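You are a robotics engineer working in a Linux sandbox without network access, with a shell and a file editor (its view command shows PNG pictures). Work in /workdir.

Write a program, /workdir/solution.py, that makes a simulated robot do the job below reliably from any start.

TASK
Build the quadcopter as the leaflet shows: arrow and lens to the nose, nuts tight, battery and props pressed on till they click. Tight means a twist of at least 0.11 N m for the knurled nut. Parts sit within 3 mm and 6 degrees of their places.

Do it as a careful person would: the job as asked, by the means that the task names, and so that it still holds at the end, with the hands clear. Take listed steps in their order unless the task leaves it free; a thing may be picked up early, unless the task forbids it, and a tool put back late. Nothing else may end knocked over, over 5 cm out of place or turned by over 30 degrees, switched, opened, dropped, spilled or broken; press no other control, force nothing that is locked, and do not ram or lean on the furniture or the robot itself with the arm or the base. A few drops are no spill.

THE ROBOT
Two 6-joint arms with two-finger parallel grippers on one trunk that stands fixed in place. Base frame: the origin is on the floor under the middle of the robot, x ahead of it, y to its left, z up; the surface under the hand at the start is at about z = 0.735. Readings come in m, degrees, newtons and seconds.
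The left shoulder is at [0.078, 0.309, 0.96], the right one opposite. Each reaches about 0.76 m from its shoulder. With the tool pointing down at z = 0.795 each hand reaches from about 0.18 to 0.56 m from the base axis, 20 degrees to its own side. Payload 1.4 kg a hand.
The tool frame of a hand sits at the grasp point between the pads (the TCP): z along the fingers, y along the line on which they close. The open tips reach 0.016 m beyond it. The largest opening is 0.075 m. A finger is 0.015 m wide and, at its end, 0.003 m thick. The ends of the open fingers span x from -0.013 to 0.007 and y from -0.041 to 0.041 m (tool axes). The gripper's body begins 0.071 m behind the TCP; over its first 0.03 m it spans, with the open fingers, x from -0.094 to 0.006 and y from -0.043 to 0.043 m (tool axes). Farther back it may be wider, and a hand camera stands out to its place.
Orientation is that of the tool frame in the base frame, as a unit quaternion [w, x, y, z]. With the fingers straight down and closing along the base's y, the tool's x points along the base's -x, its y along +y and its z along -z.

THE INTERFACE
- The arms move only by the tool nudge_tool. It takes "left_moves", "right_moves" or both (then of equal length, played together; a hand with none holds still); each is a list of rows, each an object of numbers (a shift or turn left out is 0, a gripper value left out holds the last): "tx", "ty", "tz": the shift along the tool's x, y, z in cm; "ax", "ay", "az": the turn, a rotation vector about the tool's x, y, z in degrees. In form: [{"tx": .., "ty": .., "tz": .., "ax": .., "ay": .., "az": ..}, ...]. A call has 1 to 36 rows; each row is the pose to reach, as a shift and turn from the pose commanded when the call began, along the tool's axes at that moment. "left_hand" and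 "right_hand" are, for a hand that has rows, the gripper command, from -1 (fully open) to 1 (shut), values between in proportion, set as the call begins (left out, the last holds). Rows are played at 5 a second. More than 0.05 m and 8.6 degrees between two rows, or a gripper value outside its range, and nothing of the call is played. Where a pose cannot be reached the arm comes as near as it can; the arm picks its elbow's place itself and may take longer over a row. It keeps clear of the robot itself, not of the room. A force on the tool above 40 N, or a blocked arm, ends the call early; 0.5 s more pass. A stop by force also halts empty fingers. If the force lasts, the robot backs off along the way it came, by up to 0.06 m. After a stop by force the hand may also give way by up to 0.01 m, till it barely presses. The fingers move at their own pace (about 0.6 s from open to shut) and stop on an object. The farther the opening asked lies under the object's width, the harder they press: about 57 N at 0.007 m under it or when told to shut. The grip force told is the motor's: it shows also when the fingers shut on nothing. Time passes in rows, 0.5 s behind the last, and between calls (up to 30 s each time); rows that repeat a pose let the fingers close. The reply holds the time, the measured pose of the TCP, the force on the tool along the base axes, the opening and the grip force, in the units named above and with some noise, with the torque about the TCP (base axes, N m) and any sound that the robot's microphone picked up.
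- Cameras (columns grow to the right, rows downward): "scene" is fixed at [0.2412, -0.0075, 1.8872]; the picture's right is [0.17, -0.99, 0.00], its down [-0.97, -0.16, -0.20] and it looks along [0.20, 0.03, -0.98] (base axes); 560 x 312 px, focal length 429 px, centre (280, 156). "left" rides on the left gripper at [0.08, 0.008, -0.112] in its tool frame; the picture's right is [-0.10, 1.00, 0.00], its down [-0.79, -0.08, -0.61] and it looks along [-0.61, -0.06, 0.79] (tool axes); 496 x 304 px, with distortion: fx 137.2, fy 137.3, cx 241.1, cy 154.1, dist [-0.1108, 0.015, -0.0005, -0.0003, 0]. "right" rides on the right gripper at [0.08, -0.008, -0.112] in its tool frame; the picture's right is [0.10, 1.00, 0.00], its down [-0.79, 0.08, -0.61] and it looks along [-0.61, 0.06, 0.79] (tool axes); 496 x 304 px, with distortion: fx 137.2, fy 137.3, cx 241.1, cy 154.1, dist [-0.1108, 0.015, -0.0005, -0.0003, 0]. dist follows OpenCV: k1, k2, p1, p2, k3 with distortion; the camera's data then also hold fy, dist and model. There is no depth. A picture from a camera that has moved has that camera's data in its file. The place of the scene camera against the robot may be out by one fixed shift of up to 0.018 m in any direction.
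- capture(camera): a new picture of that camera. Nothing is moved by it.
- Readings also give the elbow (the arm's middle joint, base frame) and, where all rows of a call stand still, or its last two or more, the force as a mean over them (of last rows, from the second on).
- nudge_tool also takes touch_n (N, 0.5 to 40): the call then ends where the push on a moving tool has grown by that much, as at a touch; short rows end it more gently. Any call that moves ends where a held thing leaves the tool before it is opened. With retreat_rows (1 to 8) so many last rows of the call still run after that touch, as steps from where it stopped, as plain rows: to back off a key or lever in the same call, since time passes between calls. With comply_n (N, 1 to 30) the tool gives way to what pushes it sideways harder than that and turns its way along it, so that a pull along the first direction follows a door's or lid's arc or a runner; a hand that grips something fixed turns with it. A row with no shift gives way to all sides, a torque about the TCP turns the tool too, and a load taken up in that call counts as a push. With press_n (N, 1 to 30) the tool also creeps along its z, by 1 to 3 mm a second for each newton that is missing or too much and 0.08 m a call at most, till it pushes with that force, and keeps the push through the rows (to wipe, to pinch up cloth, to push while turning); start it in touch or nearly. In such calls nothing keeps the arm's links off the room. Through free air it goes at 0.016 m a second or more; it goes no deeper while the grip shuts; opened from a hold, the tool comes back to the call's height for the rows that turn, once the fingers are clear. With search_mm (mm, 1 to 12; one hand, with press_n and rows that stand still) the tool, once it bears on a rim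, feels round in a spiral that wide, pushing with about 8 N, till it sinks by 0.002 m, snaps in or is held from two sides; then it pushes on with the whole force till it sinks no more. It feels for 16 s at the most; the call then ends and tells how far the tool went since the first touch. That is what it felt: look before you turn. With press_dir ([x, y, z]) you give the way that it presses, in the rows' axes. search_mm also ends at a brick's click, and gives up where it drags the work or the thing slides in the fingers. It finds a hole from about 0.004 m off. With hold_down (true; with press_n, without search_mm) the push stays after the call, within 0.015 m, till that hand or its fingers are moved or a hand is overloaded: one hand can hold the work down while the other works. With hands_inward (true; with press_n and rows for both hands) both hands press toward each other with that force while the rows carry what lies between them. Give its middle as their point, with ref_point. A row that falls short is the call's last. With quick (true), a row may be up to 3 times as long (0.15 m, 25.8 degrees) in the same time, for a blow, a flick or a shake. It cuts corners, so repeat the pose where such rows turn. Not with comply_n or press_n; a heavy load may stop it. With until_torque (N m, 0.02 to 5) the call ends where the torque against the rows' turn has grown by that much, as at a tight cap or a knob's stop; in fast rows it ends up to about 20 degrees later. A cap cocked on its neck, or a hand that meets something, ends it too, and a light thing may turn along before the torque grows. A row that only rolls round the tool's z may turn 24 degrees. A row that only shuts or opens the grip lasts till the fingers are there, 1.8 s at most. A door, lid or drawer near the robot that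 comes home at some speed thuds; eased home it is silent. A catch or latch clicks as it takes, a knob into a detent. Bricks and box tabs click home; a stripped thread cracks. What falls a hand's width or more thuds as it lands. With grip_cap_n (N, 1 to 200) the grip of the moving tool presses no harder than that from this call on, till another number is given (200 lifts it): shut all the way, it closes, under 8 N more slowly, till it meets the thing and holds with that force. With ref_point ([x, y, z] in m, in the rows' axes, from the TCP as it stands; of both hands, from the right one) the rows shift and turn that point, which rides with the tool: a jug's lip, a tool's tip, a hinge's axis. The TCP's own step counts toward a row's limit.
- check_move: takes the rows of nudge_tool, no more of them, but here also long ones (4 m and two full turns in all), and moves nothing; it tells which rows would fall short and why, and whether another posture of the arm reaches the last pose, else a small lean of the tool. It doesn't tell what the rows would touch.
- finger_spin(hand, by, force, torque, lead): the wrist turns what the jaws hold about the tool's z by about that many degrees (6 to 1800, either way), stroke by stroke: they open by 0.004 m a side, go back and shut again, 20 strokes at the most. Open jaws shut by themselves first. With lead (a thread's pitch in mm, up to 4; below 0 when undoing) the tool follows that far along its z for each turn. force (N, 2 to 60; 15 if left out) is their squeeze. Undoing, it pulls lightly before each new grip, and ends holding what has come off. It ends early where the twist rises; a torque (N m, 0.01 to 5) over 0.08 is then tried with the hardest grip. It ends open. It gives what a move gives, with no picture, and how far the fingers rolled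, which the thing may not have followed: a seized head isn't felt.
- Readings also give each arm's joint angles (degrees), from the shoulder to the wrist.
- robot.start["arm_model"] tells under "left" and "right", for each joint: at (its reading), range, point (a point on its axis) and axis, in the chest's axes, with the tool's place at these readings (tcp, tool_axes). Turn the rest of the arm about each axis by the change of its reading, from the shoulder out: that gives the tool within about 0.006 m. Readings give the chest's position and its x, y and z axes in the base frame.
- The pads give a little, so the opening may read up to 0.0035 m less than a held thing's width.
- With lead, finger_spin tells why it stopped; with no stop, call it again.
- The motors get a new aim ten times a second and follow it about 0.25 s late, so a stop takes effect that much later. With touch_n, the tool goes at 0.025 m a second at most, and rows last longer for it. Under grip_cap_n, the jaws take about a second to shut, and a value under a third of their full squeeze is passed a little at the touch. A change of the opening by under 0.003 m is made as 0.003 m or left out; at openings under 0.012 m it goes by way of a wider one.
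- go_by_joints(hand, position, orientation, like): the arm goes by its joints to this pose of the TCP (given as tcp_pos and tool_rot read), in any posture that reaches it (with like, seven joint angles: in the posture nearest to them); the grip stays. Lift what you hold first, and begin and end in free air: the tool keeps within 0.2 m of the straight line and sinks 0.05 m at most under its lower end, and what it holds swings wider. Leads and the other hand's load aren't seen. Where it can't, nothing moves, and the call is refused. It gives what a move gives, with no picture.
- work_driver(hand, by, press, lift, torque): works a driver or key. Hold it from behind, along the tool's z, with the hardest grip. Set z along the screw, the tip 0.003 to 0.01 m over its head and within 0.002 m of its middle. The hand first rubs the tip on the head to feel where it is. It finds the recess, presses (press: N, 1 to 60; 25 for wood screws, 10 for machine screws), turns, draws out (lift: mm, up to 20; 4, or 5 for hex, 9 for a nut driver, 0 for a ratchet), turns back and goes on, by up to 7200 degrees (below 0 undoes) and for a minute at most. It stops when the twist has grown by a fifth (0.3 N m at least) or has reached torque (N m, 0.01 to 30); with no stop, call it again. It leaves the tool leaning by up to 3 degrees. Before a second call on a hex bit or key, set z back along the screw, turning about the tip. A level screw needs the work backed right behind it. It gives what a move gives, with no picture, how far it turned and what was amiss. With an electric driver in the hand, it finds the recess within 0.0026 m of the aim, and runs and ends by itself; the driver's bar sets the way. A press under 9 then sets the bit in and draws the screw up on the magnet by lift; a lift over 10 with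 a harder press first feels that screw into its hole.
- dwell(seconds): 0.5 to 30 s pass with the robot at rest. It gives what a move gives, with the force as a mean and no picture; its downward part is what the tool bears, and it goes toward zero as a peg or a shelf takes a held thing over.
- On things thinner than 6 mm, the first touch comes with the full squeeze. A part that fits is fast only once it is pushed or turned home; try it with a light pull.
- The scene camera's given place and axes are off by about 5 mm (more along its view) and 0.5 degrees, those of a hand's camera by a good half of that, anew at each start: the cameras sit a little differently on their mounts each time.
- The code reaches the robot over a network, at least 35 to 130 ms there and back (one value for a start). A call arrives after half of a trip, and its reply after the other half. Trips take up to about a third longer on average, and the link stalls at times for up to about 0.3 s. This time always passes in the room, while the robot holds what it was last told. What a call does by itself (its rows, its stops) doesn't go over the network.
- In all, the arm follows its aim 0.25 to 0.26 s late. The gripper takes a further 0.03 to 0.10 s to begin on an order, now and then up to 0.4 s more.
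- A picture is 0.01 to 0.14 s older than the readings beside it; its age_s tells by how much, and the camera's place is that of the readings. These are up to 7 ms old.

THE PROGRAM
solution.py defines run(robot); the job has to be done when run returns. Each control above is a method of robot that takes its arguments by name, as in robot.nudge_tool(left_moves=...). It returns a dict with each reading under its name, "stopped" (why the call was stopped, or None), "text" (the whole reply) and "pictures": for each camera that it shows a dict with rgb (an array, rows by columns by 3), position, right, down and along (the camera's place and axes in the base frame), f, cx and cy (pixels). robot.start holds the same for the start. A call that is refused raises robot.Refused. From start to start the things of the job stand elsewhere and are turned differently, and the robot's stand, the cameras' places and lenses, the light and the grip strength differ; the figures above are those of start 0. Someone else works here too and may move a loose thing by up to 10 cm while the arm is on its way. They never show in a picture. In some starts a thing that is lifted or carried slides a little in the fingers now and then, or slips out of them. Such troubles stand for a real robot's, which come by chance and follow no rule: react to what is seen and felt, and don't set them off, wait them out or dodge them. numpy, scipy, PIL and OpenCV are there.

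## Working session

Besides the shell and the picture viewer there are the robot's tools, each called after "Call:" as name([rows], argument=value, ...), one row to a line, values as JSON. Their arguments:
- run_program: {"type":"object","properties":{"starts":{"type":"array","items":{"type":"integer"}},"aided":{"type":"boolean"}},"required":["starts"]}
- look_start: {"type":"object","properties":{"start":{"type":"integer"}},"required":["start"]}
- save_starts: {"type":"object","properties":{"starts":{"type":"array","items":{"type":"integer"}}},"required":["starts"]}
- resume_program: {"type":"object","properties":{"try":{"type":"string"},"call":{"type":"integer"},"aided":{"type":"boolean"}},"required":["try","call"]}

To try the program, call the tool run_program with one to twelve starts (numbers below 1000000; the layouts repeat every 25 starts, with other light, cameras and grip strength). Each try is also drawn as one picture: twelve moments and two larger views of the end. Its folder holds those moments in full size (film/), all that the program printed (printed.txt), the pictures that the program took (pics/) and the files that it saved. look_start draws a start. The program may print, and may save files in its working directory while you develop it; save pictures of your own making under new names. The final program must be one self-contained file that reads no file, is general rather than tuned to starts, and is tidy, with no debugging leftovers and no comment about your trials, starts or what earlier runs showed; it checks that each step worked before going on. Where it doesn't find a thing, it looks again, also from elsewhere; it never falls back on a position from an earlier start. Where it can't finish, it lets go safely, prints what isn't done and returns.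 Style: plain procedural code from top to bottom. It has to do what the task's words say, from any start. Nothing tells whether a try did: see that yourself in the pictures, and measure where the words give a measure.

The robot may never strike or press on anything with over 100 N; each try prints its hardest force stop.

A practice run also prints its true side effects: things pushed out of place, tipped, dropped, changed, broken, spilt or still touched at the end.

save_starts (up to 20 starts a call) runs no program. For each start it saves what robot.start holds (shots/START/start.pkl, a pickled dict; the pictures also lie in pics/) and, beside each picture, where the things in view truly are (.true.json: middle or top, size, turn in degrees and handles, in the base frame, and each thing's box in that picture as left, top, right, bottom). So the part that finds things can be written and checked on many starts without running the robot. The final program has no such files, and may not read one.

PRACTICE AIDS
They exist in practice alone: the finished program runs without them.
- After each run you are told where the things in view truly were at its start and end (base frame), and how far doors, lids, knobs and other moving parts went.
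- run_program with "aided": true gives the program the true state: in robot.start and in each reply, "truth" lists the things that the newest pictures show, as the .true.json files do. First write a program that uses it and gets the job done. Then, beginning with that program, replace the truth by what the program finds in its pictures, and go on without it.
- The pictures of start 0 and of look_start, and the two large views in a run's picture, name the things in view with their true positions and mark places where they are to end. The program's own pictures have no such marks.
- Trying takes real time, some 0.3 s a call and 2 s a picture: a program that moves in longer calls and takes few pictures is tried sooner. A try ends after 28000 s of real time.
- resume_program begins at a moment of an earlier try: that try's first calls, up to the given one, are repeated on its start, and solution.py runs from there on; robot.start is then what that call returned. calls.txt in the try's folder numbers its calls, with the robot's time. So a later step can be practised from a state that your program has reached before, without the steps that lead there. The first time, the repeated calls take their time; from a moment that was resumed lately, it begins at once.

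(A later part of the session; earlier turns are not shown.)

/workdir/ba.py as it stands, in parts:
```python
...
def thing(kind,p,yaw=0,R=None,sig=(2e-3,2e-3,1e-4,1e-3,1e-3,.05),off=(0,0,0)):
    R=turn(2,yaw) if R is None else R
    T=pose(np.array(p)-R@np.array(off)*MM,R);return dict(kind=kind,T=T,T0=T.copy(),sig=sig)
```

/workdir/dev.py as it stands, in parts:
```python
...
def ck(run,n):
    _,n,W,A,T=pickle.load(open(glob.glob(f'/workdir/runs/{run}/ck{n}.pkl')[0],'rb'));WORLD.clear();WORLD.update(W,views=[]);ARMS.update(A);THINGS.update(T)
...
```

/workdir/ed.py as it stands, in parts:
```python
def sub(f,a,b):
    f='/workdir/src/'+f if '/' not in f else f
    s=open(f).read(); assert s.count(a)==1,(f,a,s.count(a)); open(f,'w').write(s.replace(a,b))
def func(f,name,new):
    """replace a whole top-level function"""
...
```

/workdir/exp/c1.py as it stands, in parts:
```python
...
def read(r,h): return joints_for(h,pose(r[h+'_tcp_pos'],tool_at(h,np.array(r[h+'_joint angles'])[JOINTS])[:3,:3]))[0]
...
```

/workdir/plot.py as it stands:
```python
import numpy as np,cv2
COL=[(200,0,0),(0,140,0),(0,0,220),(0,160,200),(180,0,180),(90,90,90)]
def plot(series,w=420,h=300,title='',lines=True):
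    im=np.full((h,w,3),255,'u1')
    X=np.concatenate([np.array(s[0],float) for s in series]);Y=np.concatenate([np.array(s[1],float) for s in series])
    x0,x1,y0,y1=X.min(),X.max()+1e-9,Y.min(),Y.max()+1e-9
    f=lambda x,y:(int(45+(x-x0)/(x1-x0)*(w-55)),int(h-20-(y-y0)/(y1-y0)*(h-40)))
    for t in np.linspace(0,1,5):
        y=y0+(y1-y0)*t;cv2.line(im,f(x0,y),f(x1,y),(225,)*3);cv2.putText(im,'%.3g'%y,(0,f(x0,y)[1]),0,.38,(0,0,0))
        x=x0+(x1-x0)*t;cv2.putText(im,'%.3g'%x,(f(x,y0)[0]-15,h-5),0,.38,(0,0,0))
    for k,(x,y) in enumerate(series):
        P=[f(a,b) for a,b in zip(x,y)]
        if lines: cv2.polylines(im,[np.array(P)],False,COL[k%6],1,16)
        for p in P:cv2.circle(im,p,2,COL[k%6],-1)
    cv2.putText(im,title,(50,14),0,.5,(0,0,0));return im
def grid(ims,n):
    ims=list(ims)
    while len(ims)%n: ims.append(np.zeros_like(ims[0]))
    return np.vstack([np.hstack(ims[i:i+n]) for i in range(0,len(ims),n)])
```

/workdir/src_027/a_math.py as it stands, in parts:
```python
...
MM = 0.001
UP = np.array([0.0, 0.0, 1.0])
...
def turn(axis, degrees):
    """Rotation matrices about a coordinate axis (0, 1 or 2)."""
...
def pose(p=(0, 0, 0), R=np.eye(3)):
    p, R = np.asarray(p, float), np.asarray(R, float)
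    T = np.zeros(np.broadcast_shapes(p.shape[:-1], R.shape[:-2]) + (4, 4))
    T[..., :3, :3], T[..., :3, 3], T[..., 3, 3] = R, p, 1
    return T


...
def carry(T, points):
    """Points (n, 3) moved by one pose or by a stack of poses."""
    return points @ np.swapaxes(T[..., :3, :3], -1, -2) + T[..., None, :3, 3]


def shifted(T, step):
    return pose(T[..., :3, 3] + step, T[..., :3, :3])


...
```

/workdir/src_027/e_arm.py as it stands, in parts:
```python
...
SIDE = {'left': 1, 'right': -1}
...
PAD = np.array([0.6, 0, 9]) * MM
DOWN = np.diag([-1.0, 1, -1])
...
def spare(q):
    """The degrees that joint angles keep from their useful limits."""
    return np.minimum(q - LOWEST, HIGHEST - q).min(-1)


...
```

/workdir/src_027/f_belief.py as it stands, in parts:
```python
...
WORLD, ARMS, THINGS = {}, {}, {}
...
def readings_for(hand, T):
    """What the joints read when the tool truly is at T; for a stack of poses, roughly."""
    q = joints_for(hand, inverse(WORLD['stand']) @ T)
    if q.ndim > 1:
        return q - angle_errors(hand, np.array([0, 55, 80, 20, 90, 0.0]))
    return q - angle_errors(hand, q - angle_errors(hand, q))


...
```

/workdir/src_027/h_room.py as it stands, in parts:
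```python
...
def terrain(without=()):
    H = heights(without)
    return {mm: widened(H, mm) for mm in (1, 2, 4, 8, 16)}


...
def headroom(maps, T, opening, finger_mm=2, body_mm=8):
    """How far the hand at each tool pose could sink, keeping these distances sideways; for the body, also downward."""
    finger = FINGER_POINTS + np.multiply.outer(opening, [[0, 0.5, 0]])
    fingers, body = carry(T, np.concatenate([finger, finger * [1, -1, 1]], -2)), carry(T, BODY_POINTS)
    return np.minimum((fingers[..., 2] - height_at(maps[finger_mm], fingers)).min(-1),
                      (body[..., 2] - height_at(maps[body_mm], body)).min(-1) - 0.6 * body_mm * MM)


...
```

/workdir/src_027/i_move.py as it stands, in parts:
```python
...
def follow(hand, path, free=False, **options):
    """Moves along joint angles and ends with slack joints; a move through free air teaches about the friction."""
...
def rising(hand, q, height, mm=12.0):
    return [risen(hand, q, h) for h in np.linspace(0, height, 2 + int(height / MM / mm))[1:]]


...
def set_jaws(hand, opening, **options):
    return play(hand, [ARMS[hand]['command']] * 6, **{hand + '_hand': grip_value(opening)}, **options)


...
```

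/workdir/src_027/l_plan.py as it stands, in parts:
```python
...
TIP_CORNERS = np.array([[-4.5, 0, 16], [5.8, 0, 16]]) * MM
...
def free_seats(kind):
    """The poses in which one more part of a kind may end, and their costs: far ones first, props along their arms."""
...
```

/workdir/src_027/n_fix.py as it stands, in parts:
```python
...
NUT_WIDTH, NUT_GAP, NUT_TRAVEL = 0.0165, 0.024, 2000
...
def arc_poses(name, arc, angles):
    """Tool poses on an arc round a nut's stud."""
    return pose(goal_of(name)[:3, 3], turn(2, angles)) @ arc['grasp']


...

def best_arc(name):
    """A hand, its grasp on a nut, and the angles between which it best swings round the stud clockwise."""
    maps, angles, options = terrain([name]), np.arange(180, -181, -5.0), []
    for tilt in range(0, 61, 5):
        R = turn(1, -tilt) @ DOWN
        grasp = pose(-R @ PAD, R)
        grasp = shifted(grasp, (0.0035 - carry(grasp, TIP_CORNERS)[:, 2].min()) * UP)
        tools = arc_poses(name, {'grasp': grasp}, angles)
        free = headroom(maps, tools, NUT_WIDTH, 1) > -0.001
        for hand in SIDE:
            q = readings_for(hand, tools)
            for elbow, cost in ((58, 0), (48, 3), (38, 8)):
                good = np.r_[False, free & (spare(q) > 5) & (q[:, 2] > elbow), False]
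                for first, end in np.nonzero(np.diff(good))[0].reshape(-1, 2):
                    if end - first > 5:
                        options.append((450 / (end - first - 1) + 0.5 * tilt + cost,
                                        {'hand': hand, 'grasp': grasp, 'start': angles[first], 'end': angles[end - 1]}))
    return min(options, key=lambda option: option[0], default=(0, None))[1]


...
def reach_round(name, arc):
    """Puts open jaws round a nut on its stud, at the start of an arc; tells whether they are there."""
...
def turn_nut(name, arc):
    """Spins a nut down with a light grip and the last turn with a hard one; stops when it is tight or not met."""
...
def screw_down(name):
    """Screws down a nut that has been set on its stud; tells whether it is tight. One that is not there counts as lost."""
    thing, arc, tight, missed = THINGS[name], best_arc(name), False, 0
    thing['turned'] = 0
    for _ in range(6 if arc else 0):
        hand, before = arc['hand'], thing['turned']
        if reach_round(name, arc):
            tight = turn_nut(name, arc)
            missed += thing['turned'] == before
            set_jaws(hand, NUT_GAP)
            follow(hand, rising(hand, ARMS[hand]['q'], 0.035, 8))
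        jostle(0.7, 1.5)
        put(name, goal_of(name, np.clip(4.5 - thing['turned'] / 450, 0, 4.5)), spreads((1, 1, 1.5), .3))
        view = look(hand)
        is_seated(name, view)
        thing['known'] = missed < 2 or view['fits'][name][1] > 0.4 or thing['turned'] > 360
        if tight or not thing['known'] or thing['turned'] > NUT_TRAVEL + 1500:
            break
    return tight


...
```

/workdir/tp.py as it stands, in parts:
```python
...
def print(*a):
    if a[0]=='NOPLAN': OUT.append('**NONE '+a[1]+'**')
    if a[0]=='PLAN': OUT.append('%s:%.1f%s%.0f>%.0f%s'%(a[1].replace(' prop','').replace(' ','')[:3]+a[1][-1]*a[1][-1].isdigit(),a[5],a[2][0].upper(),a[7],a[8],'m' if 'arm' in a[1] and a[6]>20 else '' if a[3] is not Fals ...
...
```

```bash
cd /workdir && cat src/m_skill.py && cat src/o_job.py
```

```text
# ---------------------------------------------------------------- taking and setting down

def above(hand, T, height):
    return risen(hand, readings_for(hand, T), height)


def descend(hand, T, start, end):
    """Goes over to the upright line through the tool pose T and down it, between two heights above T."""
    heights_passed = np.linspace(start, end, 2 + int(abs(start - end) / 0.006))
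    first = 3 if tool_pose(hand)[2, 3] - T[2, 3] < start - 0.002 else 1
    return follow(hand, [above(hand, T, h) for h in np.r_[[start] * first, heights_passed[1:]]])


def turn_wrist(hand, step):
    """Turns some joints by small angles, each with a run-up from its higher side, and leaves the others at rest."""
    q, raising = ARMS[hand]['q'], np.where(joint_slopes(hand, ARMS[hand]['q'])[2] < 0, -1, 1)
    run_up = np.where(step != 0, step + 1.5 * raising, 0)
    return follow(hand, [q + run_up] * 2 + list(np.linspace(q + run_up, q + step, 4)[1:]))


def turn_shoulder(hand, rise, firmness=0.0):
    """Raises or lowers the hand by the shoulder alone, with that many degrees to spare against friction."""
    q = ARMS[hand]['q']
    step = np.eye(6)[1] * (rise / joint_slopes(hand, q)[2, 1] - np.sign(rise) * firmness)
    return follow(hand, list(np.linspace(q, q + step, 3 + int(abs(step[1]) / 0.3))[1:]))


def joint_steps(hand, now, goal):
    """The turns of shoulder and wrist that bring a pose riding with the tool to the goal's place and heading.

    Also gives how many mm each of these turns makes up for.
    """
    J, rows, joints, step = slopes_at(hand, now[:3, 3]), [0, 1, 2, 5], [1, 3, 4, 5], np.zeros(6)
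    step[joints] = np.linalg.solve(J[np.ix_(rows, joints)], twist_between(now, goal)[rows])
    return step, abs(step) * np.r_[0, 0, 0, np.linalg.norm(J[:2, 3:5], axis=0) / MM, 0.7]


def widest_gap(maps, T, width):
    """By how much more than a part's width the jaws can open at a tool pose."""
    shut = min(headroom(maps, T, width + 5 * MM, 1), 0)
    return next((mm for mm in (16, 12, 9, 7) if width + mm * MM <= OPEN
                 and headroom(maps, T, width + mm * MM, 2) > shut - 0.001), 5) * MM


def is_there(name, view):
    """Whether a close view shows the part as it is believed to lie; if it clearly lies otherwise, that is noted.

    Glare can hide much of a part, so less is asked of the view each time that the part had to be found again.
    """
    thing = THINGS[name]
    kind, T = thing['kind'], thing['T']
    share = view['fits'].get(name, (0, 0, 0))[1]
    if share > 0.55 and (T[2, 3] > 0.022 or np.hypot(*T[:2, 3]) < 0.065) and lean(T) < 20:
        return True
    found = poses_at(name, carry(T, ANCHOR[kind][None])[0] * [1, 1, 0], [view], 0.012, heights([name]))
    mine = likeness(name, T, [view])[1]
    dbg('there?', view['fits'].get(name, (0,))[0], share, mine, [(s, lean(F), gap_between(F, T)) for s, F in found[:1]])
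    if found and found[0][0] > max(mine + 0.06, 0.35):
        spread = WORLD['spread'].copy()
        note_lying(name, found[0][1])
        if take_in(view['hand'], view, [name], max(share - 0.1, 0.6))[1] >= max(share - 0.1, 0.6):
            return False
        thing['T'], WORLD['spread'] = T, spread
    thing['known'] = min(share, (share + mine) / 1.45) > 0.5 - 0.1 * thing.get('doubted', 0)
    thing['doubted'] = 0 if thing['known'] else thing.get('doubted', 0) + 1
    return thing['known']


def is_held(name):
    """Whether the jaws are still as wide as the part; if not, it is lost."""
    thing = THINGS[name]
    if thing['hand'] and ARMS[thing['hand']]['opening'] < min(thing['width'] - 0.0045, 0.01):
        dbg(name, 'is not between the fingers')
        hand_over(name, None)
        thing['known'] = False
    return bool(thing['hand'])


def reach_down(hand, aim, height, to_ground=False):
    """Lowers open jaws from a height to a tool pose; tells whether nothing has held them up."""
    descend(hand, aim, height, -0.002 * to_ground)
    for _ in range(3):
        miss = twist_between(tool_pose(hand), aim)
        dbg('down', miss * TW, felt_force(hand), ARMS[hand]['q'])
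        if np.hypot(*miss[:2]) < 0.003 and -0.0017 < miss[2] < 0.002:
            break
        descend(hand, shifted(aim, miss[:3] * 0.5), 0.008, -0.002 * to_ground)
    return tool_pose(hand)[2, 3] < aim[2, 3] + 0.0047


def grip(hand, width):
    """Shuts the jaws gently and then hard; tells whether they have come down to that width."""
    set_jaws(hand, 0, grip_cap_n=10)
    play(hand, [ARMS[hand]['command']] * 2, grip_cap_n=200, **{hand + '_hand': 1})
    if ARMS[hand]['opening'] > width + 0.0015:
        set_jaws(hand, 0)
    return ARMS[hand]['opening'] < width + 0.0015


def open_and_rise(hand, opening, rise):
    """Opens the jaws and goes straight up.

    Fingers that wedge between other things would lift them, so they are opened anew, less far, and drawn back first.
    """
    set_jaws(hand, opening)
    room = ARMS[hand]['opening']
    if room < opening - 0.0015:
        set_jaws(hand, 0)
        set_jaws(hand, max(room - 0.0015, ARMS[hand]['opening'] + 0.003))
        dbg('the fingers are hemmed in', room / MM, opening / MM, ARMS[hand]['opening'] / MM)
        tool = tool_pose(hand)
        follow(hand, [readings_for(hand, shifted(tool, -back * tool[:3, 2] * [1, 1, 0])) for back in (0.004, 0.008, 0.011)])
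        dbg('drawn back', ARMS[hand]['opening'] / MM, twist_between(tool, tool_pose(hand)) * TW)
    follow(hand, rising(hand, ARMS[hand]['q'], rise, 8))


def take(name, move):
    """Takes a part with the planned grasp, the thin clamp plate deeper where there is room; tells whether it is held so."""
    hand, grasp, skew, width = move['hand'], move['grasp'], move['skew'], skew_width(move['width'], move['skew'])
    thing, maps = THINGS[name], terrain([name])
    aim = skewed(thing['T'] @ grasp, skew)
    gap = widest_gap(maps, aim, width)
    if not travel(hand, above(hand, aim, 0.06), **{hand + '_hand': grip_value(width + gap)}):
        return False
    view = look(hand)
    if not is_there(name, view):
        return False
    descend(hand, skewed(thing['T'] @ grasp, skew), 0.055, 0.02)
    thing['wary'] = look(hand)['fits'][name][1] < 0.55 * view['fits'][name][1] and not thing.get('wary')
    if thing['wary']:
        return False
    aim = skewed(thing['T'] @ grasp, skew)
    room = headroom(maps, aim, width, 1)
    deeper = np.clip(room, 0, 0.0025) * (thing['kind'] == 'clamp')
    if not (reach_down(hand, shifted(aim, -deeper * UP), 0.016, room < 0.0016) and grip(hand, width)):
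        dbg('the fingers have met something beside', name)
        open_and_rise(hand, width + gap, 0.04)
        thing.setdefault('failed', []).append((grasp, move['width']))
        return False
    came_round = ARMS[hand]['opening'] < move['width'] + 0.0015
    thing['T'] = aim @ inverse(grasp) if came_round else thing['T']
    loosen(thing['slot'], spreads(0, (0, 0, skew / 4)))
    hand_over(name, hand)
    thing.update({'width': move['width'] if came_round else ARMS[hand]['opening'] + 0.001, 'just taken': True})
    middle = carry(thing['T'] @ grasp, PAD[None])[0]
    loosen_about(name, PAD, spreads((.3, 3, .3), (1.5, .7, 1.5)))
    A = np.zeros((1, UNKNOWNS))
    A[0, thing['slot']:thing['slot'] + 6] = lever(thing['T'][:3, 3], middle)[1]
    learn(A, -middle[1:2], [0.0002])
    follow(hand, rising(hand, ARMS[hand]['q'], 0.035))
    if not is_held(name):
        thing.setdefault('failed', []).append((grasp, move['width']))
        return False
    share = look(hand)['fits'][name][1]
    dbg('lifted', WORLD['views'][-1]['fits'][name], ARMS[hand]['opening'] / MM, gap_between(inverse(thing['T']), grasp))
    return share > 0.5 and np.less(gap_between(inverse(thing['T']), grasp), 5).all()


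def let_go(name, hand, rise=0.05):
    thing, gap = THINGS[name], widest_gap(terrain(), tool_pose(hand), THINGS[name]['width'])
    hand_over(name, None)
    loosen(thing['slot'], spreads(1, 1.5))
    open_and_rise(hand, thing['width'] + gap, rise)


def set_down(name, T):
    """Sets a held part down at a free place and notes how it has come to lie."""
    thing = THINGS[name]
    hand, aim = thing['hand'], T @ inverse(thing['T'])
    if travel(hand, above(hand, aim, 0.025)) and is_held(name):
        descend(hand, aim, 0.022, -0.002)
        let_go(name, hand, 0.06)
        note_lying(name, rested(thing['kind'], thing['T'], heights([name])))
        loosen(thing['slot'], spreads((1.5, 1.5, 0), (0, 0, 3)))
        is_there(name, look(hand))


# ---------------------------------------------------------------- fitting a held part

# Where to try, in turn: along the camera's view, which is the least sure way, and across it.
TRIES = np.array([(0, 0), (-1.1, 0), (1.1, 0), (0, 0), (-.6, 1), (-.6, -1), (-2.3, 0), (2.3, 0), (.8, 1), (.8, -1)]) * MM
# Half the length and width of what first bears on the studs or the cradle (mm).
FEET = {**dict.fromkeys(KIT, (0, 0)), 'clamp': (STUD, STUD), 'deck': (STUD, STUD), 'driver': (POST, POST),
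        'autopilot': (POST, POST), 'camera': (10, 10), 'battery': (14, 16)}


def pushing(slopes, force=-UP):
    """By how much the joints' commands must lead for a point with these slopes to push with a force, or 1 N down."""
    return np.degrees(force @ slopes[:3]) / STIFFNESS


def goal_of(name, mm=0.0):
    """The pose in which a part is to end, or so far above it."""
    return shifted(seat_now(THINGS[name]['kind'], THINGS[name]['seat']), mm * MM * UP)


def height_over(name, goal):
    return place_of(name)[2, 3] - goal[2, 3]


def aim_at(name, top):
    """From just above, sets the wrist so that the shoulder alone will lower a held part through the pose top.

    Tells whether that could be done by small turns.
    """
    hand, lag = THINGS[name]['hand'], np.zeros(6)
    for i in range(8):
        step, worth = joint_steps(hand, place_of(name), top)
        if abs(step[3:]).max() > 7:
            break
        if height_over(name, top) < 0.0025:
            turn_shoulder(hand, 0.005 - height_over(name, top), 0.15 * i)
        elif worth.max() < 0.4 + 0.05 * i:
            break
        else:
            wanted, moving = ARMS[hand]['q'] + step, worth > 0.3
            turn_wrist(hand, (step + lag) * moving)
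            lag += 0.4 * (wanted - ARMS[hand]['q']) * moving
    dbg('  tuned', i, worth[3:], twist_between(top, place_of(name)) * TW)
    return joint_steps(hand, place_of(name), top)[1].max() < 2.5


def is_in_line(name):
    """Whether a part is on the way that leads down into its seat."""
    miss = twist_between(goal_of(name), place_of(name))
    return miss[2] < (SEATS[THINGS[name]['kind']][2] + 2) * MM and np.hypot(*miss[:2]) < 0.01


def slide_down(name, patience):
    """Lowers a part that has entered toward its seat, shaking it so many times at a place where it sticks."""
    hand, stuck = THINGS[name]['hand'], 0
    while stuck <= patience and is_held(name):
        goal = goal_of(name)
        height = height_over(name, goal)
        if height < (0.0018 if stuck else 0.001) or not is_in_line(name):
            return
        shake = spun((1, 0, 0), 90 * stuck)[:3, 3] * (stuck > 0)
        aim = goal @ pose(shake, turn(2, 1.5 * (-1) ** stuck * (stuck > 0))) @ inverse(THINGS[name]['T'])
        descend(hand, aim, height - 0.002, max(height - 0.012, -0.003) - 0.001 * stuck)
        dbg('   down', twist_between(goal, place_of(name)) * TW, felt_force(hand))
        stuck = 0 if height_over(name, goal) < height - 0.002 else stuck + 1


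def note_blocked(name, top):
    """A held part that cannot be lowered lies with its lowest corner on what it should enter."""
    T, (x, y) = place_of(name), FEET[THINGS[name]['kind']]
    corner = min(carry(T, np.array([(*p, 0) for p in oblong(-x, x, -y, y)]) * MM), key=lambda p: p[2])
    if abs(top[2, 3] - corner[2]) < 0.004:
        learn((lever(T[:3, 3], corner) @ thing_slopes(name))[2:3], [top[2, 3] - corner[2]], [0.0007])


def loosen_motor_arm(prop, degrees):
    """The motor arm that bears a prop's seat may have swung about its holes, and the prop too if it is on."""
    motor_arm = carrier_of(THINGS[prop]['kind'], THINGS[prop]['seat'])
    pivot = carry(THINGS[motor_arm]['T'], np.array([[-HOLE_PITCH / 4 * MM, 0, 0]]))[0]
    loosen_together([motor_arm] + [prop] * THINGS[prop]['placed'], pivot, spreads((.15, .15, 0), (0, 0, degrees)))


def hover_over(name, depth):
    """Brings a held part to just above where it enters its seat, with a look on the way; tells whether it is still held."""
    thing = THINGS[name]
    hand = thing['hand']
    if 'prop' in thing['kind']:
        jostle(0.3, 0.5)
        loosen_motor_arm(name, 1)
    if travel(hand, above(hand, goal_of(name, depth) @ inverse(thing['T']), 0.025)) and is_held(name):
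        look(hand)
        dbg('over', WORLD['views'][-1]['fits'][name], WORLD['views'][-1]['fits']['board'], twist_between(goal_of(name, depth), place_of(name)) * TW, ARMS[hand]['q'])
        descend(hand, goal_of(name, depth) @ inverse(thing['T']), 0.022, 0.006)
        return is_held(name)
    return False


def has_entered(name, top):
    """Whether a held part has sunk below the pose top, and not beside what it should enter."""
    miss = place_of(name)[:3, 3] - top[:3, 3]
    return miss[2] < -0.003 and np.hypot(*miss[:2]) < 0.0065


def rubbing_ways(name):
    """The level steps of a held part for a degree of the first joint, and for one of the wrist that lifts it."""
    J = slopes_at(THINGS[name]['hand'], place_of(name)[:3, 3])
    return J[:3, 0] * [1, 1, 0], J[:3, 3] * [1, 1, 0] * np.sign(J[2, 3])


def rub(name, top, middle):
    """Rubs a part that bears on a shaft from side to side of a middle, while the wrist swings it on, till it sinks."""
    hand = THINGS[name]['hand']
    arm, J, (across, onward) = ARMS[hand], slopes_at(hand, top[:3, 3]), rubbing_ways(name)
    lead, degree = SLACK + 2 * pushing(J), np.linalg.norm(across)
    command, drag = arm['q'] + lead, 0.4
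    centre = arm['q'][0] - (place_of(name)[:3, 3] - middle) @ across / degree ** 2
    for i in range(22):
        side, ahead = (-1) ** i, (place_of(name) - top)[:3, 3] @ unit(onward)
        if height_over(name, top) < -0.003 or ahead > 0.004 or not is_held(name):
            break
        command[0] = centre + side * (0.0042 / degree + drag)
        command[1] = arm['q'][1] + lead[1] + friction_band(hand, arm['q'])[1]
        command[3] += 0.22 * np.sign(J[2, 3])
        play(hand, [(arm['command'] + command) / 2] + [command.copy()] * 2)
        reached = side * (place_of(name)[:3, 3] - middle) @ across / degree
        drag = np.clip(drag + 0.6 * (0.0042 - reached) / degree, 0.15, 1.3)
        dbg('    rub', reached / MM * side, (place_of(name) - top)[:3, 3] @ unit(onward) / MM, height_over(name, top) / MM, drag, felt_force(hand))
    play(hand, [arm['q'] + SLACK] * 2)


def insert(name):
    """Brings a held part over its seat and into it, trying round about if need be; tells whether it has entered."""
    hand, kind, astray = THINGS[name]['hand'], THINGS[name]['kind'], True
    for i, offset in enumerate(TRIES[:6] if 'prop' in kind else TRIES):
        if astray and not hover_over(name, SEATS[kind][2]):
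            return False
        view, top = look(hand), goal_of(name, SEATS[kind][2])
        dbg(' seen', view['fits'][name], view['fits']['board'], offset)
        aim = shifted(top, turn(2, heading(top[:3, 3] - view['T'][:3, 3]))[:, :2] @ offset)
        astray = not aim_at(name, shifted(aim, -0.003 * unit(rubbing_ways(name)[1])) if 'prop' in kind and i else aim)
        if astray:
            set_command(hand)
            continue
        for firmness in (0.3, 0.8):
            if is_held(name) and height_over(name, top) > -0.003:
                turn_shoulder(hand, -height_over(name, top) - 0.005, firmness)
                dbg('  dipped', twist_between(top, place_of(name)) * TW, felt_force(hand))
        if is_held(name) and height_over(name, top) > 0.005:
            dbg('something else is in the way')
            return False
        if is_held(name) and height_over(name, top) > -0.003:
            note_blocked(name, top)
            if 'prop' in kind:
                rub(name, goal_of(name, SEATS[kind][2]), aim[:3, 3])
        if not is_held(name) or has_entered(name, top):
            return is_held(name)
        turn_shoulder(hand, 0.005 - height_over(name, top), 0.1)
        astray = 'prop' in kind or lean(inverse(top) @ place_of(name)) > 2.2
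    return False


# ---------------------------------------------------------------- the job

def is_seated(name, view):
    """Whether the view shows the part in its seat."""
    share = view['fits'].get(name, (0, 0, 0))[1]
    miss = twist_between(goal_of(name), THINGS[name]['T'])
    dbg('seated?', view['fits'].get(name, (0,))[0], share, miss * TW)
    miss[5] *= SEATS[THINGS[name]['kind']][1] > 15
    return share > 0.45 and np.linalg.norm(miss[:3]) < 0.0026 and np.linalg.norm(miss[3:]) < np.radians(5)


def note_fitted(name, fast=True):
    """Takes a part to be in its seat from now on."""
    thing = THINGS[name]
    carrier = carrier_of(thing['kind'], thing['seat'])
    A = thing_slopes(name) - lever(THINGS[carrier]['T'][:3, 3], thing['T'][:3, 3]) @ thing_slopes(carrier)
    learn(A[:5], twist_between(thing['T'], goal_of(name))[:5], spreads((.4, .4, .3), .5)[:5])
    thing.update(placed=True, fast=fast)


def send_home(name, clicks):
    """Lowers and presses a held part that has entered its seat; tells whether it is to be let go there.

    A nut that passes the start of the thread is upside down.
    """
    thing, kind = THINGS[name], THINGS[name]['kind']
    slide_down(name, 0 if kind in CLIPPED or kind == 'nut' else 4)
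    if not is_held(name) or WORLD['clicks'] > clicks and kind in CLIPPED:
        return True
    if not is_in_line(name):
        return False
    height = height_over(name, goal_of(name))
    if kind == 'nut' and height < 0.0012:
        dbg('UPSIDE DOWN', name, height / MM)
        over = thing['T'] @ END_FOR_END
        thing['T'] = over @ pose(R=turn(2, heading(-over[2, :3]) - 90))
        return False
    if kind in CLIPPED:
        press(name, (16, 24, 31, 38, 44))
        miss = twist_between(goal_of(name), place_of(name))
        return WORLD['clicks'] > clicks or not is_held(name) or np.hypot(*miss[:2]) < 0.003 and miss[2] < 0.0035
    if kind != 'nut' and height > 0.002:
        press(name, (6,))
    return True


def fasten(name):
    """Brings a held part into its seat and makes it fast there; if that works, it is noted as fitted."""
    thing, clicks = THINGS[name], WORLD['clicks']
    kind, hand = thing['kind'], thing['hand']
    if insert(name):
        if not send_home(name, clicks):
            return
    elif thing['hand'] or gap_between(thing['T'], goal_of(name, SEATS[kind][2]))[0] > 12:
        return
    if not is_held(name):
        put(name, goal_of(name, 2), spreads((1, 1, 2), (2, 2, 6)))
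    thing['hold'] = hand, inverse(place_of(name)) @ tool_pose(hand)
    let_go(name, hand)
    jostle(0.4, 0.5)
    if kind == 'nut':
        tight = screw_down(name)
        if thing['known']:
            note_fitted(name, tight)
    elif kind in CLIPPED:
        look(hand)
        if WORLD['clicks'] > clicks:
            note_fitted(name)
    elif is_seated(name, look(hand)) or any(is_seated(name, view) for view in look_round(thing['T'][:3, 3], hand)[-1:]):
        note_fitted(name)


def fit(name, aside=False):
    """Takes a part and fits it to a seat, or only sets it aside; tells whether that has been done."""
    thing, anew, looked_again = THINGS[name], False, False
    for _ in range(20):
        if not thing['known'] and not find_again(name):
            break
        move = plan(name, aside or anew and bool(thing['hand']))
        for skew in (25, -25, 38, -38):
            if move is None and not thing['hand']:
                move = plan(name, True, skew)
        if move is None:
            dbg('NOPLAN', name, thing['hand'])
            if thing['hand']:
                put_down_anywhere(name)
            elif looked_again:
                break
            else:
                thing['known'], looked_again = False, True
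            continue
        dbg('PLAN', name, move['hand'], move['seat'] is not None and move['seat'][:2, 3] / MM, move['steps'] + move['skew'] * 100, move['cost'], move['width'] / MM,
              180 - lean(place_of(name) @ move['grasp']), 180 - lean(move['to'] @ move['grasp']))
        anew, thing['seat'] = bool(move['skew']), move['seat']
        if not thing['hand'] and not take(name, move):
            continue
        if move['seat'] is None:
            set_down(name, move['to'])
            if aside and not thing['hand'] and name not in in_the_way():
                return True
        else:
            fasten(name)
            if thing['placed']:
                return True
            anew = True
            thing.setdefault('failed', []).append((move['grasp'], move['width']))
    if thing['hand']:
        put_down_anywhere(name)
    return False


def put_down_anywhere(name):
    """Sets a held part down on free ground in whatever attitude lets it fall and topple least."""
    thing, maps, rng = THINGS[name], terrain(), np.random.default_rng(0)
    hand, spots = thing['hand'], free_ground(maps)
    spots = spots[rng.integers(len(spots), size=3000)]
    tools = pose(spots, pointing(hand, spots, *rng.uniform((-20, -100, -60), (55, 100, 60), (3000, 3)).T))
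    points = carry(tools @ thing['T'], SKIN[thing['kind']][::3])
    tools = shifted(tools, -points[..., 2].min(1, keepdims=True) * UP)
    fall = (-headroom(maps, tools, thing['width'] + 0.005)).clip(0)
    parts = shifted(tools, fall[:, None] * UP) @ thing['T']
    costs = fall / 0.003 + lean(parts) / 30 + reach_costs(hand, tools, 0.02) + 10 * np.linalg.norm(spots, axis=1)
    costs[(height_at(maps[8], points) != 0).any(1) | (height_at(FROM_SITE, points) < 16).any(1)] += 100
    set_down(name, parts[costs.argmin()])


def site_distance(name):
    """How many mm a part lies from where the frame and the motor arms come to be."""
    return height_at(FROM_SITE, carry(THINGS[name]['T'], SKIN[THINGS[name]['kind']])).min()


def in_the_way():
    return [name for name, thing in THINGS.items() if thing['known'] and not thing['placed'] and site_distance(name) < 14]


STEPS = ['arm'] * 4 + ['clamp', 'driver', 'camera', 'autopilot', 'deck'] + ['nut'] * 4 + ['battery'] + [
    'green prop', 'orange prop'] * 2


def build():
    """Goes through the leaflet's steps in their order, as long as each one works."""
    for kind in STEPS[sum(thing['placed'] for thing in THINGS.values()) - 1:]:
        names = sorted((name for name, thing in THINGS.items() if thing['kind'] == kind and not thing['placed']),
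                       key=site_distance)
        mark(names[0])
        for other in in_the_way() if kind == 'arm' else []:
            if other != names[0]:
                fit(other, aside=True)
        if not any(fit(name) for name in names):
            return
    for leeway in (0.0015, 0.002, 0.0025):
        mark('check')
        if not any([square_up(name, leeway) for name in THINGS if 'prop' in name]):
            break


def run(robot):
    if not resumed(robot):
        begin_belief(robot.start)
        begin_arms(robot)
        if not find_board():
            print('Not done: the project board was not found, so nothing was built.')
            return
        find_parts(survey())
        dbg('missing', [name for name, thing in THINGS.items() if not thing['known']])
        for name, thing in THINGS.items():
            if not thing['known']:
                find_again(name)
    build()
    mark('end')
    for hand in SIDE:
        travel(hand, PARKED)
    undone = [name for name, thing in THINGS.items() if name != 'frame' and not thing.get('fast')]
    print('Not done: ' + ', '.join(undone) + '.' if undone else 'The quadcopter is built.')
```

```bash
cd /workdir && cat > p1.py <<'EOF'
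exec(open('/workdir/ed.py').read())
func('n_fix.py','best_arc','''def best_arc(name, failed):
    """A hand, its grasp on a nut, and the angles between which it best swings round the stud clockwise.

    Arcs that begin like one that has failed are put last.
    """
    maps, angles, options = terrain([name]), np.arange(180, -181, -5.0), []
    for tilt in range(0, 61, 5):
        R = turn(1, -tilt) @ DOWN
        grasp = pose(-R @ PAD, R)
        grasp = shifted(grasp, (0.0035 - carry(grasp, TIP_CORNERS)[:, 2].min()) * UP)
        tools = arc_poses(name, {'grasp': grasp}, angles)
        free = headroom(maps, tools, NUT_WIDTH, 1) > -0.001
        for hand in SIDE:
            q = readings_for(hand, tools)
            starts = [arc['start'] for arc in failed if arc['hand'] == hand and abs(arc['tilt'] - tilt) < 8]
            for elbow, cost in ((58, 0), (48, 3), (38, 20)):
                good = np.r_[False, free & (spare(q) > 5) & (q[:, 2] > elbow), False]
                for first, end in np.nonzero(np.diff(good))[0].reshape(-1, 2):
                    if end - first > 5:
                        alike = sum(abs(start - angles[first]) < 20 for start in starts)
                        arc = {'hand': hand, 'tilt': tilt, 'grasp': grasp, 'start': angles[first], 'end': angles[end - 1]}
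                        options.append((450 / (end - first - 1) + 0.5 * tilt + cost + 12 * alike, arc))
    return min(options, key=lambda option: option[0], default=(0, None))[1]
''')
sub('n_fix.py','''    thing, arc, tight, missed = THINGS[name], best_arc(name), False, 0
    thing['turned'] = 0
    for _ in range(6 if arc else 0):
        hand, before = arc['hand'], thing['turned']
        if reach_round(name, arc):
            tight = turn_nut(name, arc)
            missed += thing['turned'] == before
            set_jaws(hand, NUT_GAP)
            follow(hand, rising(hand, ARMS[hand]['q'], 0.035, 8))
        jostle''','''    thing, failed, tight, missed = THINGS[name], [], False, 0
    thing['turned'] = 0
    for _ in range(8):
        arc, before = best_arc(name, failed), thing['turned']
        if arc is None:
            break
        hand = arc['hand']
        if reach_round(name, arc):
            tight = turn_nut(name, arc)
            missed += thing['turned'] == before
            set_jaws(hand, NUT_GAP)
            follow(hand, rising(hand, ARMS[hand]['q'], 0.035, 8))
        if thing['turned'] < before + 100:
            failed.append(arc)
        jostle''')
EOF
python3 p1.py && ./mk.sh exp/full.py && sed -n 1,60p dev.py; grep -n "round" runs/027_start147/out.txt | head -60
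```

```text
import pickle,json,time,sys,os,glob
for f in sorted(glob.glob('/workdir/src/*.py')): exec(compile(open(f).read(),f,'exec'))
dbg=lambda *a: print(*a)
from plot import grid,plot
np.set_printoptions(precision=2,suppress=True,linewidth=200)
def show(fn,im): cv2.imwrite(fn,np.ascontiguousarray(im[:,:,::-1]))
def zoom(view,P,size,n=480,pts=(),g=.6):
    P=np.array(P,float);C=view['T'][:3,3];a=unit(P-C);r=unit(np.cross(a,[1e-3,0,1]));d=np.cross(a,r);s=size/n
    u,v=np.meshgrid(np.arange(n)-n/2,np.arange(n)-n/2)
    uv=project(view,P+u[...,None]*r*s+v[...,None]*d*s).astype('f4')
    im=(255*np.clip(cv2.remap(view['image'],uv[...,0],uv[...,1],cv2.INTER_CUBIC)*.7,0,1)**g).astype('u1')
    for px,col in pts:
        if not len(px): continue
        R=rays_through(view,px);R=R[R@a>.1];X=R*(np.linalg.norm(P-C)/(R@a))[:,None]
        for x,y in zip(X@r/s+n/2,X@d/s+n/2):
            if 0<x<n and 0<y<n: cv2.circle(im,(int(x*8),int(y*8)),7,col,-1,16,3)
    return im
def outline(view,scene=None):
    sc=list((scene or view['scene']).values());s=outline_samples(view,sc,[i for i in range(len(sc)) if i!=1])
    return s['pixel'] if s else np.zeros((0,2))
def over(view,P=None,size=.12,n=480,scene=None,text=''):
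    px=outline(view,scene)
    if P is not None: im=zoom(view,P,size,n,[(px,(255,0,0))])
    else:
        k=n/304;im=cv2.resize((255*np.clip(view['image']*.7,0,1)**.6).astype('u1'),None,fx=k,fy=k,interpolation=cv2.INTER_CUBIC)
        for x,y in (px+.5)*k-.5: cv2.circle(im,(int(x*8),int(y*8)),6,(255,0,0),-1,16,3)
    cv2.putText(im,str(text),(4,16),0,.5,(255,255,0),1);return im
TW=np.array([1e3]*3+[57.3]*3)
import types
def unpack(r):
    if isinstance(r,str): return r
    r=dict(r)
    if r.get('pictures'): r['pictures']={c:{**p,'rgb':cv2.imdecode(p['rgb'],1)} for c,p in r['pictures'].items()}
    return r
class Refused(Exception): pass
class End(Exception): pass
POS=[0]
def fake(run,stop=10**9):
    start,log=pickle.load(open(glob.glob(f'/workdir/runs/{run}/log.pkl')[0],'rb'))[:2];POS[0]=0
    def wrap(name):
        def call(**kw):
            if POS[0]>=min(len(log),stop): raise End('end')
            n,k,r=log[POS[0]]
            if n!=name: raise End(f'diverged at {POS[0]}: {n} logged, {name} asked')
            POS[0]+=1
            if isinstance(r,str): raise Refused(r)
            return unpack(r)
        return call
    return types.SimpleNamespace(start=unpack(start),Refused=Refused,log=log,**{n:wrap(n) for n in('nudge_tool','capture','go_by_joints','check_move','finger_spin','dwell')})
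def pics(run,calls,crop=(0,304,100,400),k=1.5,fn='v/a.png',per=4):
    log=fake(run).log;ims=[];base=base_of(run)
    for c in calls:
        while log[c-1-base][0]!='capture': c+=1
        p=list(log[c-1-base][2]['pictures'].values())[0]
        im=cv2.resize(cv2.imdecode(p['rgb'],1)[crop[0]:crop[1],crop[2]:crop[3]],None,fx=k,fy=k,interpolation=cv2.INTER_CUBIC)
        cv2.putText(im,str(c),(4,16),0,.5,(255,255,0),1);ims.append(im)
    while len(ims)%min(per,len(ims)): ims.append(ims[0]*0)
    show(fn,np.vstack([np.hstack(ims[i:i+per]) for i in range(0,len(ims),per)]))
def replay(run,stop):
    """re-run that try's own solution.py on its log up to a call; gives its globals"""
158:[354] round left 220 10.0 (0.51 -2.3 2.7) (919 0.86 11.7) (21 59 54 73 99 108)
201:[417] round left 155 15.0 (4.3 -1.9 16.1) (969 0.89 12.1) (29 67 35 76 104 75)
202:[421] round left 155 15.0 (-0.98 0.11 10.8) (966 0.90 9.3) (29 65 40 74 104 76)
203:[425] round left 155 15.0 (2.4 -0.56 15.3) (966 0.89 9.3) (29 66 37 75 104 76)
204:[429] round left 155 15.0 (0.86 0.79 16.0) (961 0.89 6.4) (29 65 38 75 104 76)
206:[434] round left 155 15.0 (0.41 0.44 14.0) (977 0.88 12.6) (29 66 37 76 104 76)
207:[438] round left 155 15.0 (1.9 -1.2 13.6) (978 0.89 3.8) (29 67 35 76 104 76)
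209:[444] round left 155 15.0 (1.0 -1.3 10.6) (970 0.90 3.4) (29 66 38 75 104 76)
210:[448] round left 155 15.0 (-0.05 0.21 11.7) (981 0.89 3.1) (29 67 37 75 104 76)
212:[453] round left 155 15.0 (1.0 -0.68 13.7) (977 0.90 6.0) (29 68 34 77 104 76)
213:[457] round left 155 15.0 (3.1 -2.1 13.2) (973 0.88 2.6) (29 68 35 76 104 76)
214:[461] round left 155 15.0 (-1.4 0.67 12.7) (967 0.89 2.7) (29 65 40 74 104 76)
215:[465] round left 155 15.0 (2.3 -3.0 22) (979 0.89 3.1) (29 66 36 76 104 76)
217:[470] round left 155 15.0 (3.5 -3.4 17.5) (981 0.89 4.9) (29 67 35 76 104 76)
218:[474] round left 155 15.0 (-0.12 -1.3 10.8) (978 0.88 2.5) (29 66 38 75 104 76)
219:[478] round left 155 15.0 (-1.8 1.4 6.2) (974 0.90 1.7) (29 66 40 73 104 76)
220:[482] round left 155 15.0 (3.2 -2.7 19.7) (975 0.91 5.4) (29 66 36 75 104 76)
222:[487] round left 155 15.0 (4.2 -3.6 17.0) (972 0.90 7.0) (29 67 35 76 104 76)
224:[493] round left 155 15.0 (2.4 -0.14 15.5) (973 0.90 5.7) (29 66 37 75 104 76)
225:[497] round left 155 15.0 (-3.4 2.4 5.4) (981 0.88 3.8) (29 65 41 73 104 76)
226:[501] round left 155 15.0 (0.06 -0.52 11.4) (989 0.89 2.1) (29 66 38 74 104 76)
228:[506] round left 155 15.0 (2.3 -1.7 15.5) (981 0.89 1.5) (29 66 37 75 104 76)
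230:[512] round left 155 15.0 (1.5 -2.6 16.2) (984 0.89 2.5) (29 66 37 75 104 76)
231:[516] round left 155 15.0 (-11.9 7.2 11.8) (988 0.88 9.3) (29 65 39 77 104 75)
232:[520] round left 155 15.0 (3.6 -1.3 17.4) (979 0.90 1.9) (29 66 37 75 104 76)
246:[555] round left 220 10.0 (0.49 -1.3 2.0) (937 0.86 6.0) (31 52 68 67 99 108)
315:[694] round left 225 0.00 (1.0 0.63 2.2) (1027 0.79 9.1) (20 42 87 54 90 107)
```

```bash
cd /workdir && sed -n 60,120p dev.py; ls runs/027_start147/ck*; cat > t1.py <<'EOF'
exec(open('dev.py').read())
import glob
ck('027_start147',386)
for n,t in THINGS.items():
    if t['kind']=='nut': print(n,t['placed'],t.get('seat') is not None and t['seat'][:3,3]/MM)
name=[n for n,t in THINGS.items() if t['kind']=='nut' and not t['placed']][0]
for seat in free_seats('nut')[0][::24]:
    THINGS[name]['seat']=seat
    failed=[]
    print('seat',seat[:3,3]/MM)
    for i in range(5):
        t=time.time();arc=best_arc(name,failed)
        q=readings_for(arc['hand'],arc_poses(name,arc,np.array([arc['start'],arc['end']])))
        print({k:v for k,v in arc.items() if k!='grasp'},q[:,2],time.time()-t)
        failed.append(arc)
EOF
python3 t1.py
```

```text
    """re-run that try's own solution.py on its log up to a call; gives its globals"""
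    src=open(f'/workdir/runs/{run}/solution.py').read().split('# ======== development harness')[0]
    g={'print':lambda *a,**k:None,'TW':TW};exec(src,g)
    try: g['run'](fake(run,stop))
    except End as e: print(e)
    for k in('WORLD','ARMS','THINGS'): globals()[k].clear();globals()[k].update(g[k])
    return g
def rerun(run,stop=10**9,patch=''):
    """that try's own solution (with its harness, prints off) on its log; patch may wrap functions"""
    d=glob.glob(f'/workdir/runs/{run}')[0];os.makedirs('/tmp/dry',exist_ok=True);cwd=os.getcwd();os.chdir('/tmp/dry')
    g={};exec(open(d+'/solution.py').read(),g);g.update(print=lambda *a,**k:None,say=print,POS=POS);exec(patch,g)
    try: g['_run'](g['_proxy'](fake(run,stop)))
    except End as e: print(e)
    os.chdir(cwd)
    for k in('WORLD','ARMS','THINGS'): globals()[k].clear();globals()[k].update(g[k])
    return g
def trace(run):
    """per call: hand, all row commands (joint angles), measured q"""
    r=fake(run);cmd={};out={}
    for i,(n,k,rep) in enumerate(r.log):
        if isinstance(rep,str) or n=='capture': continue
        for h in SIDE:
            if n=='go_by_joints' and k['hand']==h:
                w,x,y,z=k['orientation'];cmd[h]=pose(k['position'],Rotation.from_quat([x,y,z,w]).as_matrix())
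            if n=='nudge_tool' and h+'_moves' in k and h in cmd:
                Ts=np.array([cmd[h]@pose(np.array([m['tx'],m['ty'],m['tz']])/100,Rotation.from_rotvec([m['ax'],m['ay'],m['az']],degrees=True).as_matrix()) for m in k[h+'_moves']])
                cmd[h]=Ts[-1];out[i+1]=(h,joints_for(h,Ts),read_angles(h,rep),rep)
    return out
def ck(run,n):
    _,n,W,A,T=pickle.load(open(glob.glob(f'/workdir/runs/{run}/ck{n}.pkl')[0],'rb'));WORLD.clear();WORLD.update(W,views=[]);ARMS.update(A);THINGS.update(T)
def why(n):
    kind=THINGS[n]['kind'];G,w,c=grasps_for(kind);maps=terrain([n]);T=place_of(n)
    print(n,T[:3,3]*1e3,round(heading(T[:3,0])),round(lean(T)),len(G))
    for hand in SIDE:
        r=reach_costs(hand,T@G,.02);ok=np.isfinite(r);pick=ok.copy();pick[ok]=np.isfinite(room_costs(maps,T@G[ok],w[ok],False)) if ok.any() else []
        print(hand,'pick',ok.sum(),pick.sum(),end=' seats ')
        for S in free_seats(kind)[0][::max(1,len(free_seats(kind)[0])//8)]:
            r=reach_costs(hand,S@G,(SEATS[kind][2]+8)*MM);ok=np.isfinite(r)
            print(ok.sum(),np.isfinite(room_costs(maps,S@G[ok],w[ok],True)).sum() if ok.any() else 0,end=' | ')
        print()

def base_of(run):
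    f=glob.glob(f'/workdir/runs/{run}/from.txt');return int(open(f[0]).read().split('ck')[-1][:-4]) if f else 0

def recheck(run,stop,patch='',n=None,current=False):
    """that try's own solution on its log, from the last checkpoint before stop; views are kept in VIEWS by call"""
    d=f'/workdir/runs/{run}';os.makedirs('/tmp/dry',exist_ok=True);cwd=os.getcwd();os.chdir('/tmp/dry');base=base_of(run)
    n=n or max(k for k in (int(f.split('ck')[-1][:-4]) for f in glob.glob(d+'/ck*.pkl')) if k<stop)
    g={};exec(open('/workdir/solution.py' if current else d+'/solution.py').read(),g);r=fake_loose(run,stop-base);r.note=g['note_reading'];POS[0]=n-base
    _,n,W,A,T=pickle.load(open(f'{d}/ck{n}.pkl','rb'));g['WORLD'].update(W,views=[],robot=r,reading=r.log[n-base-1][2]);g['ARMS'].update(A);g['THINGS'].update(T)
    g.update(print=lambda *a,**k:None,say=print,POS=POS,mark=lambda t:r.dwell(seconds=.5) if r.log[POS[0]][0]=='dwell' else None,VIEWS={},BASE=base)
    exec('''_look=look
def look(hand):
    v=_look(hand);VIEWS[POS[0]+BASE]=v;return v
''',g);exec(patch,g)
    try: g['build']()
    except End as e: str(e)=='end' or print(e)
    os.chdir(cwd)
    for k in('WORLD','ARMS','THINGS'): globals()[k].clear();globals()[k].update(g[k])
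    return g
def tile(ims,per=4,fn='v/a.png'):
runs/027_start147/ck1083.pkl
runs/027_start147/ck1108.pkl
runs/027_start147/ck114.pkl
runs/027_start147/ck138.pkl
runs/027_start147/ck163.pkl
runs/027_start147/ck190.pkl
runs/027_start147/ck214.pkl
runs/027_start147/ck235.pkl
runs/027_start147/ck259.pkl
runs/027_start147/ck331.pkl
runs/027_start147/ck386.pkl
runs/027_start147/ck41.pkl
runs/027_start147/ck523.pkl
runs/027_start147/ck587.pkl
runs/027_start147/ck732.pkl
runs/027_start147/ck778.pkl
runs/027_start147/ck820.pkl
runs/027_start147/ck86.pkl
runs/027_start147/ck866.pkl
runs/027_start147/ck912.pkl
runs/027_start147/ck967.pkl
nut 1 False False
nut 2 True [29. 29. 40.]
nut 3 False False
nut 4 False False
seat [ 29. -29.  40.]
{'hand': 'left', 'tilt': 20, 'start': np.float64(35.0), 'end': np.float64(-95.0)} [50.22 49.28] 0.4255192279815674
{'hand': 'left', 'tilt': 30, 'start': np.float64(35.0), 'end': np.float64(-95.0)} [60.58 59.05] 0.08838033676147461
{'hand': 'left', 'tilt': 40, 'start': np.float64(40.0), 'end': np.float64(-100.0)} [62.31 59.91] 0.08910536766052246
{'hand': 'left', 'tilt': 20, 'start': np.float64(15.0), 'end': np.float64(-70.0)} [58.25 59.22] 0.0914306640625
{'hand': 'right', 'tilt': 35, 'start': np.float64(95.0), 'end': np.float64(-15.0)} [49.54 53.12] 0.09252214431762695
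seat [-29.  29.  40.]
{'hand': 'left', 'tilt': 0, 'start': np.float64(90.0), 'end': np.float64(-135.0)} [86.73 84.95] 0.09340071678161621
{'hand': 'left', 'tilt': 10, 'start': np.float64(90.0), 'end': np.float64(-130.0)} [79.78 79.74] 0.09018182754516602
{'hand': 'left', 'tilt': 20, 'start': np.float64(85.0), 'end': np.float64(-125.0)} [72.55 76.11] 0.09303045272827148
{'hand': 'left', 'tilt': 0, 'start': np.float64(90.0), 'end': np.float64(-135.0)} [86.73 84.95] 0.09777617454528809
{'hand': 'left', 'tilt': 30, 'start': np.float64(80.0), 'end': np.float64(-120.0)} [66.66 74.32] 0.10085892677307129
seat [-29. -29.  40.]
{'hand': 'left', 'tilt': 10, 'start': np.float64(80.0), 'end': np.float64(-140.0)} [68.45 68.42] 0.09567713737487793
{'hand': 'left', 'tilt': 20, 'start': np.float64(75.0), 'end': np.float64(-135.0)} [61.03 62.75] 0.09686160087585449
{'hand': 'left', 'tilt': 30, 'start': np.float64(65.0), 'end': np.float64(-130.0)} [59.58 59.13] 0.10076284408569336
{'hand': 'left', 'tilt': 10, 'start': np.float64(80.0), 'end': np.float64(-140.0)} [68.45 68.42] 0.10014510154724121
{'hand': 'right', 'tilt': 20, 'start': np.float64(110.0), 'end': np.float64(-25.0)} [50.28 50.18] 0.09016680717468262
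```

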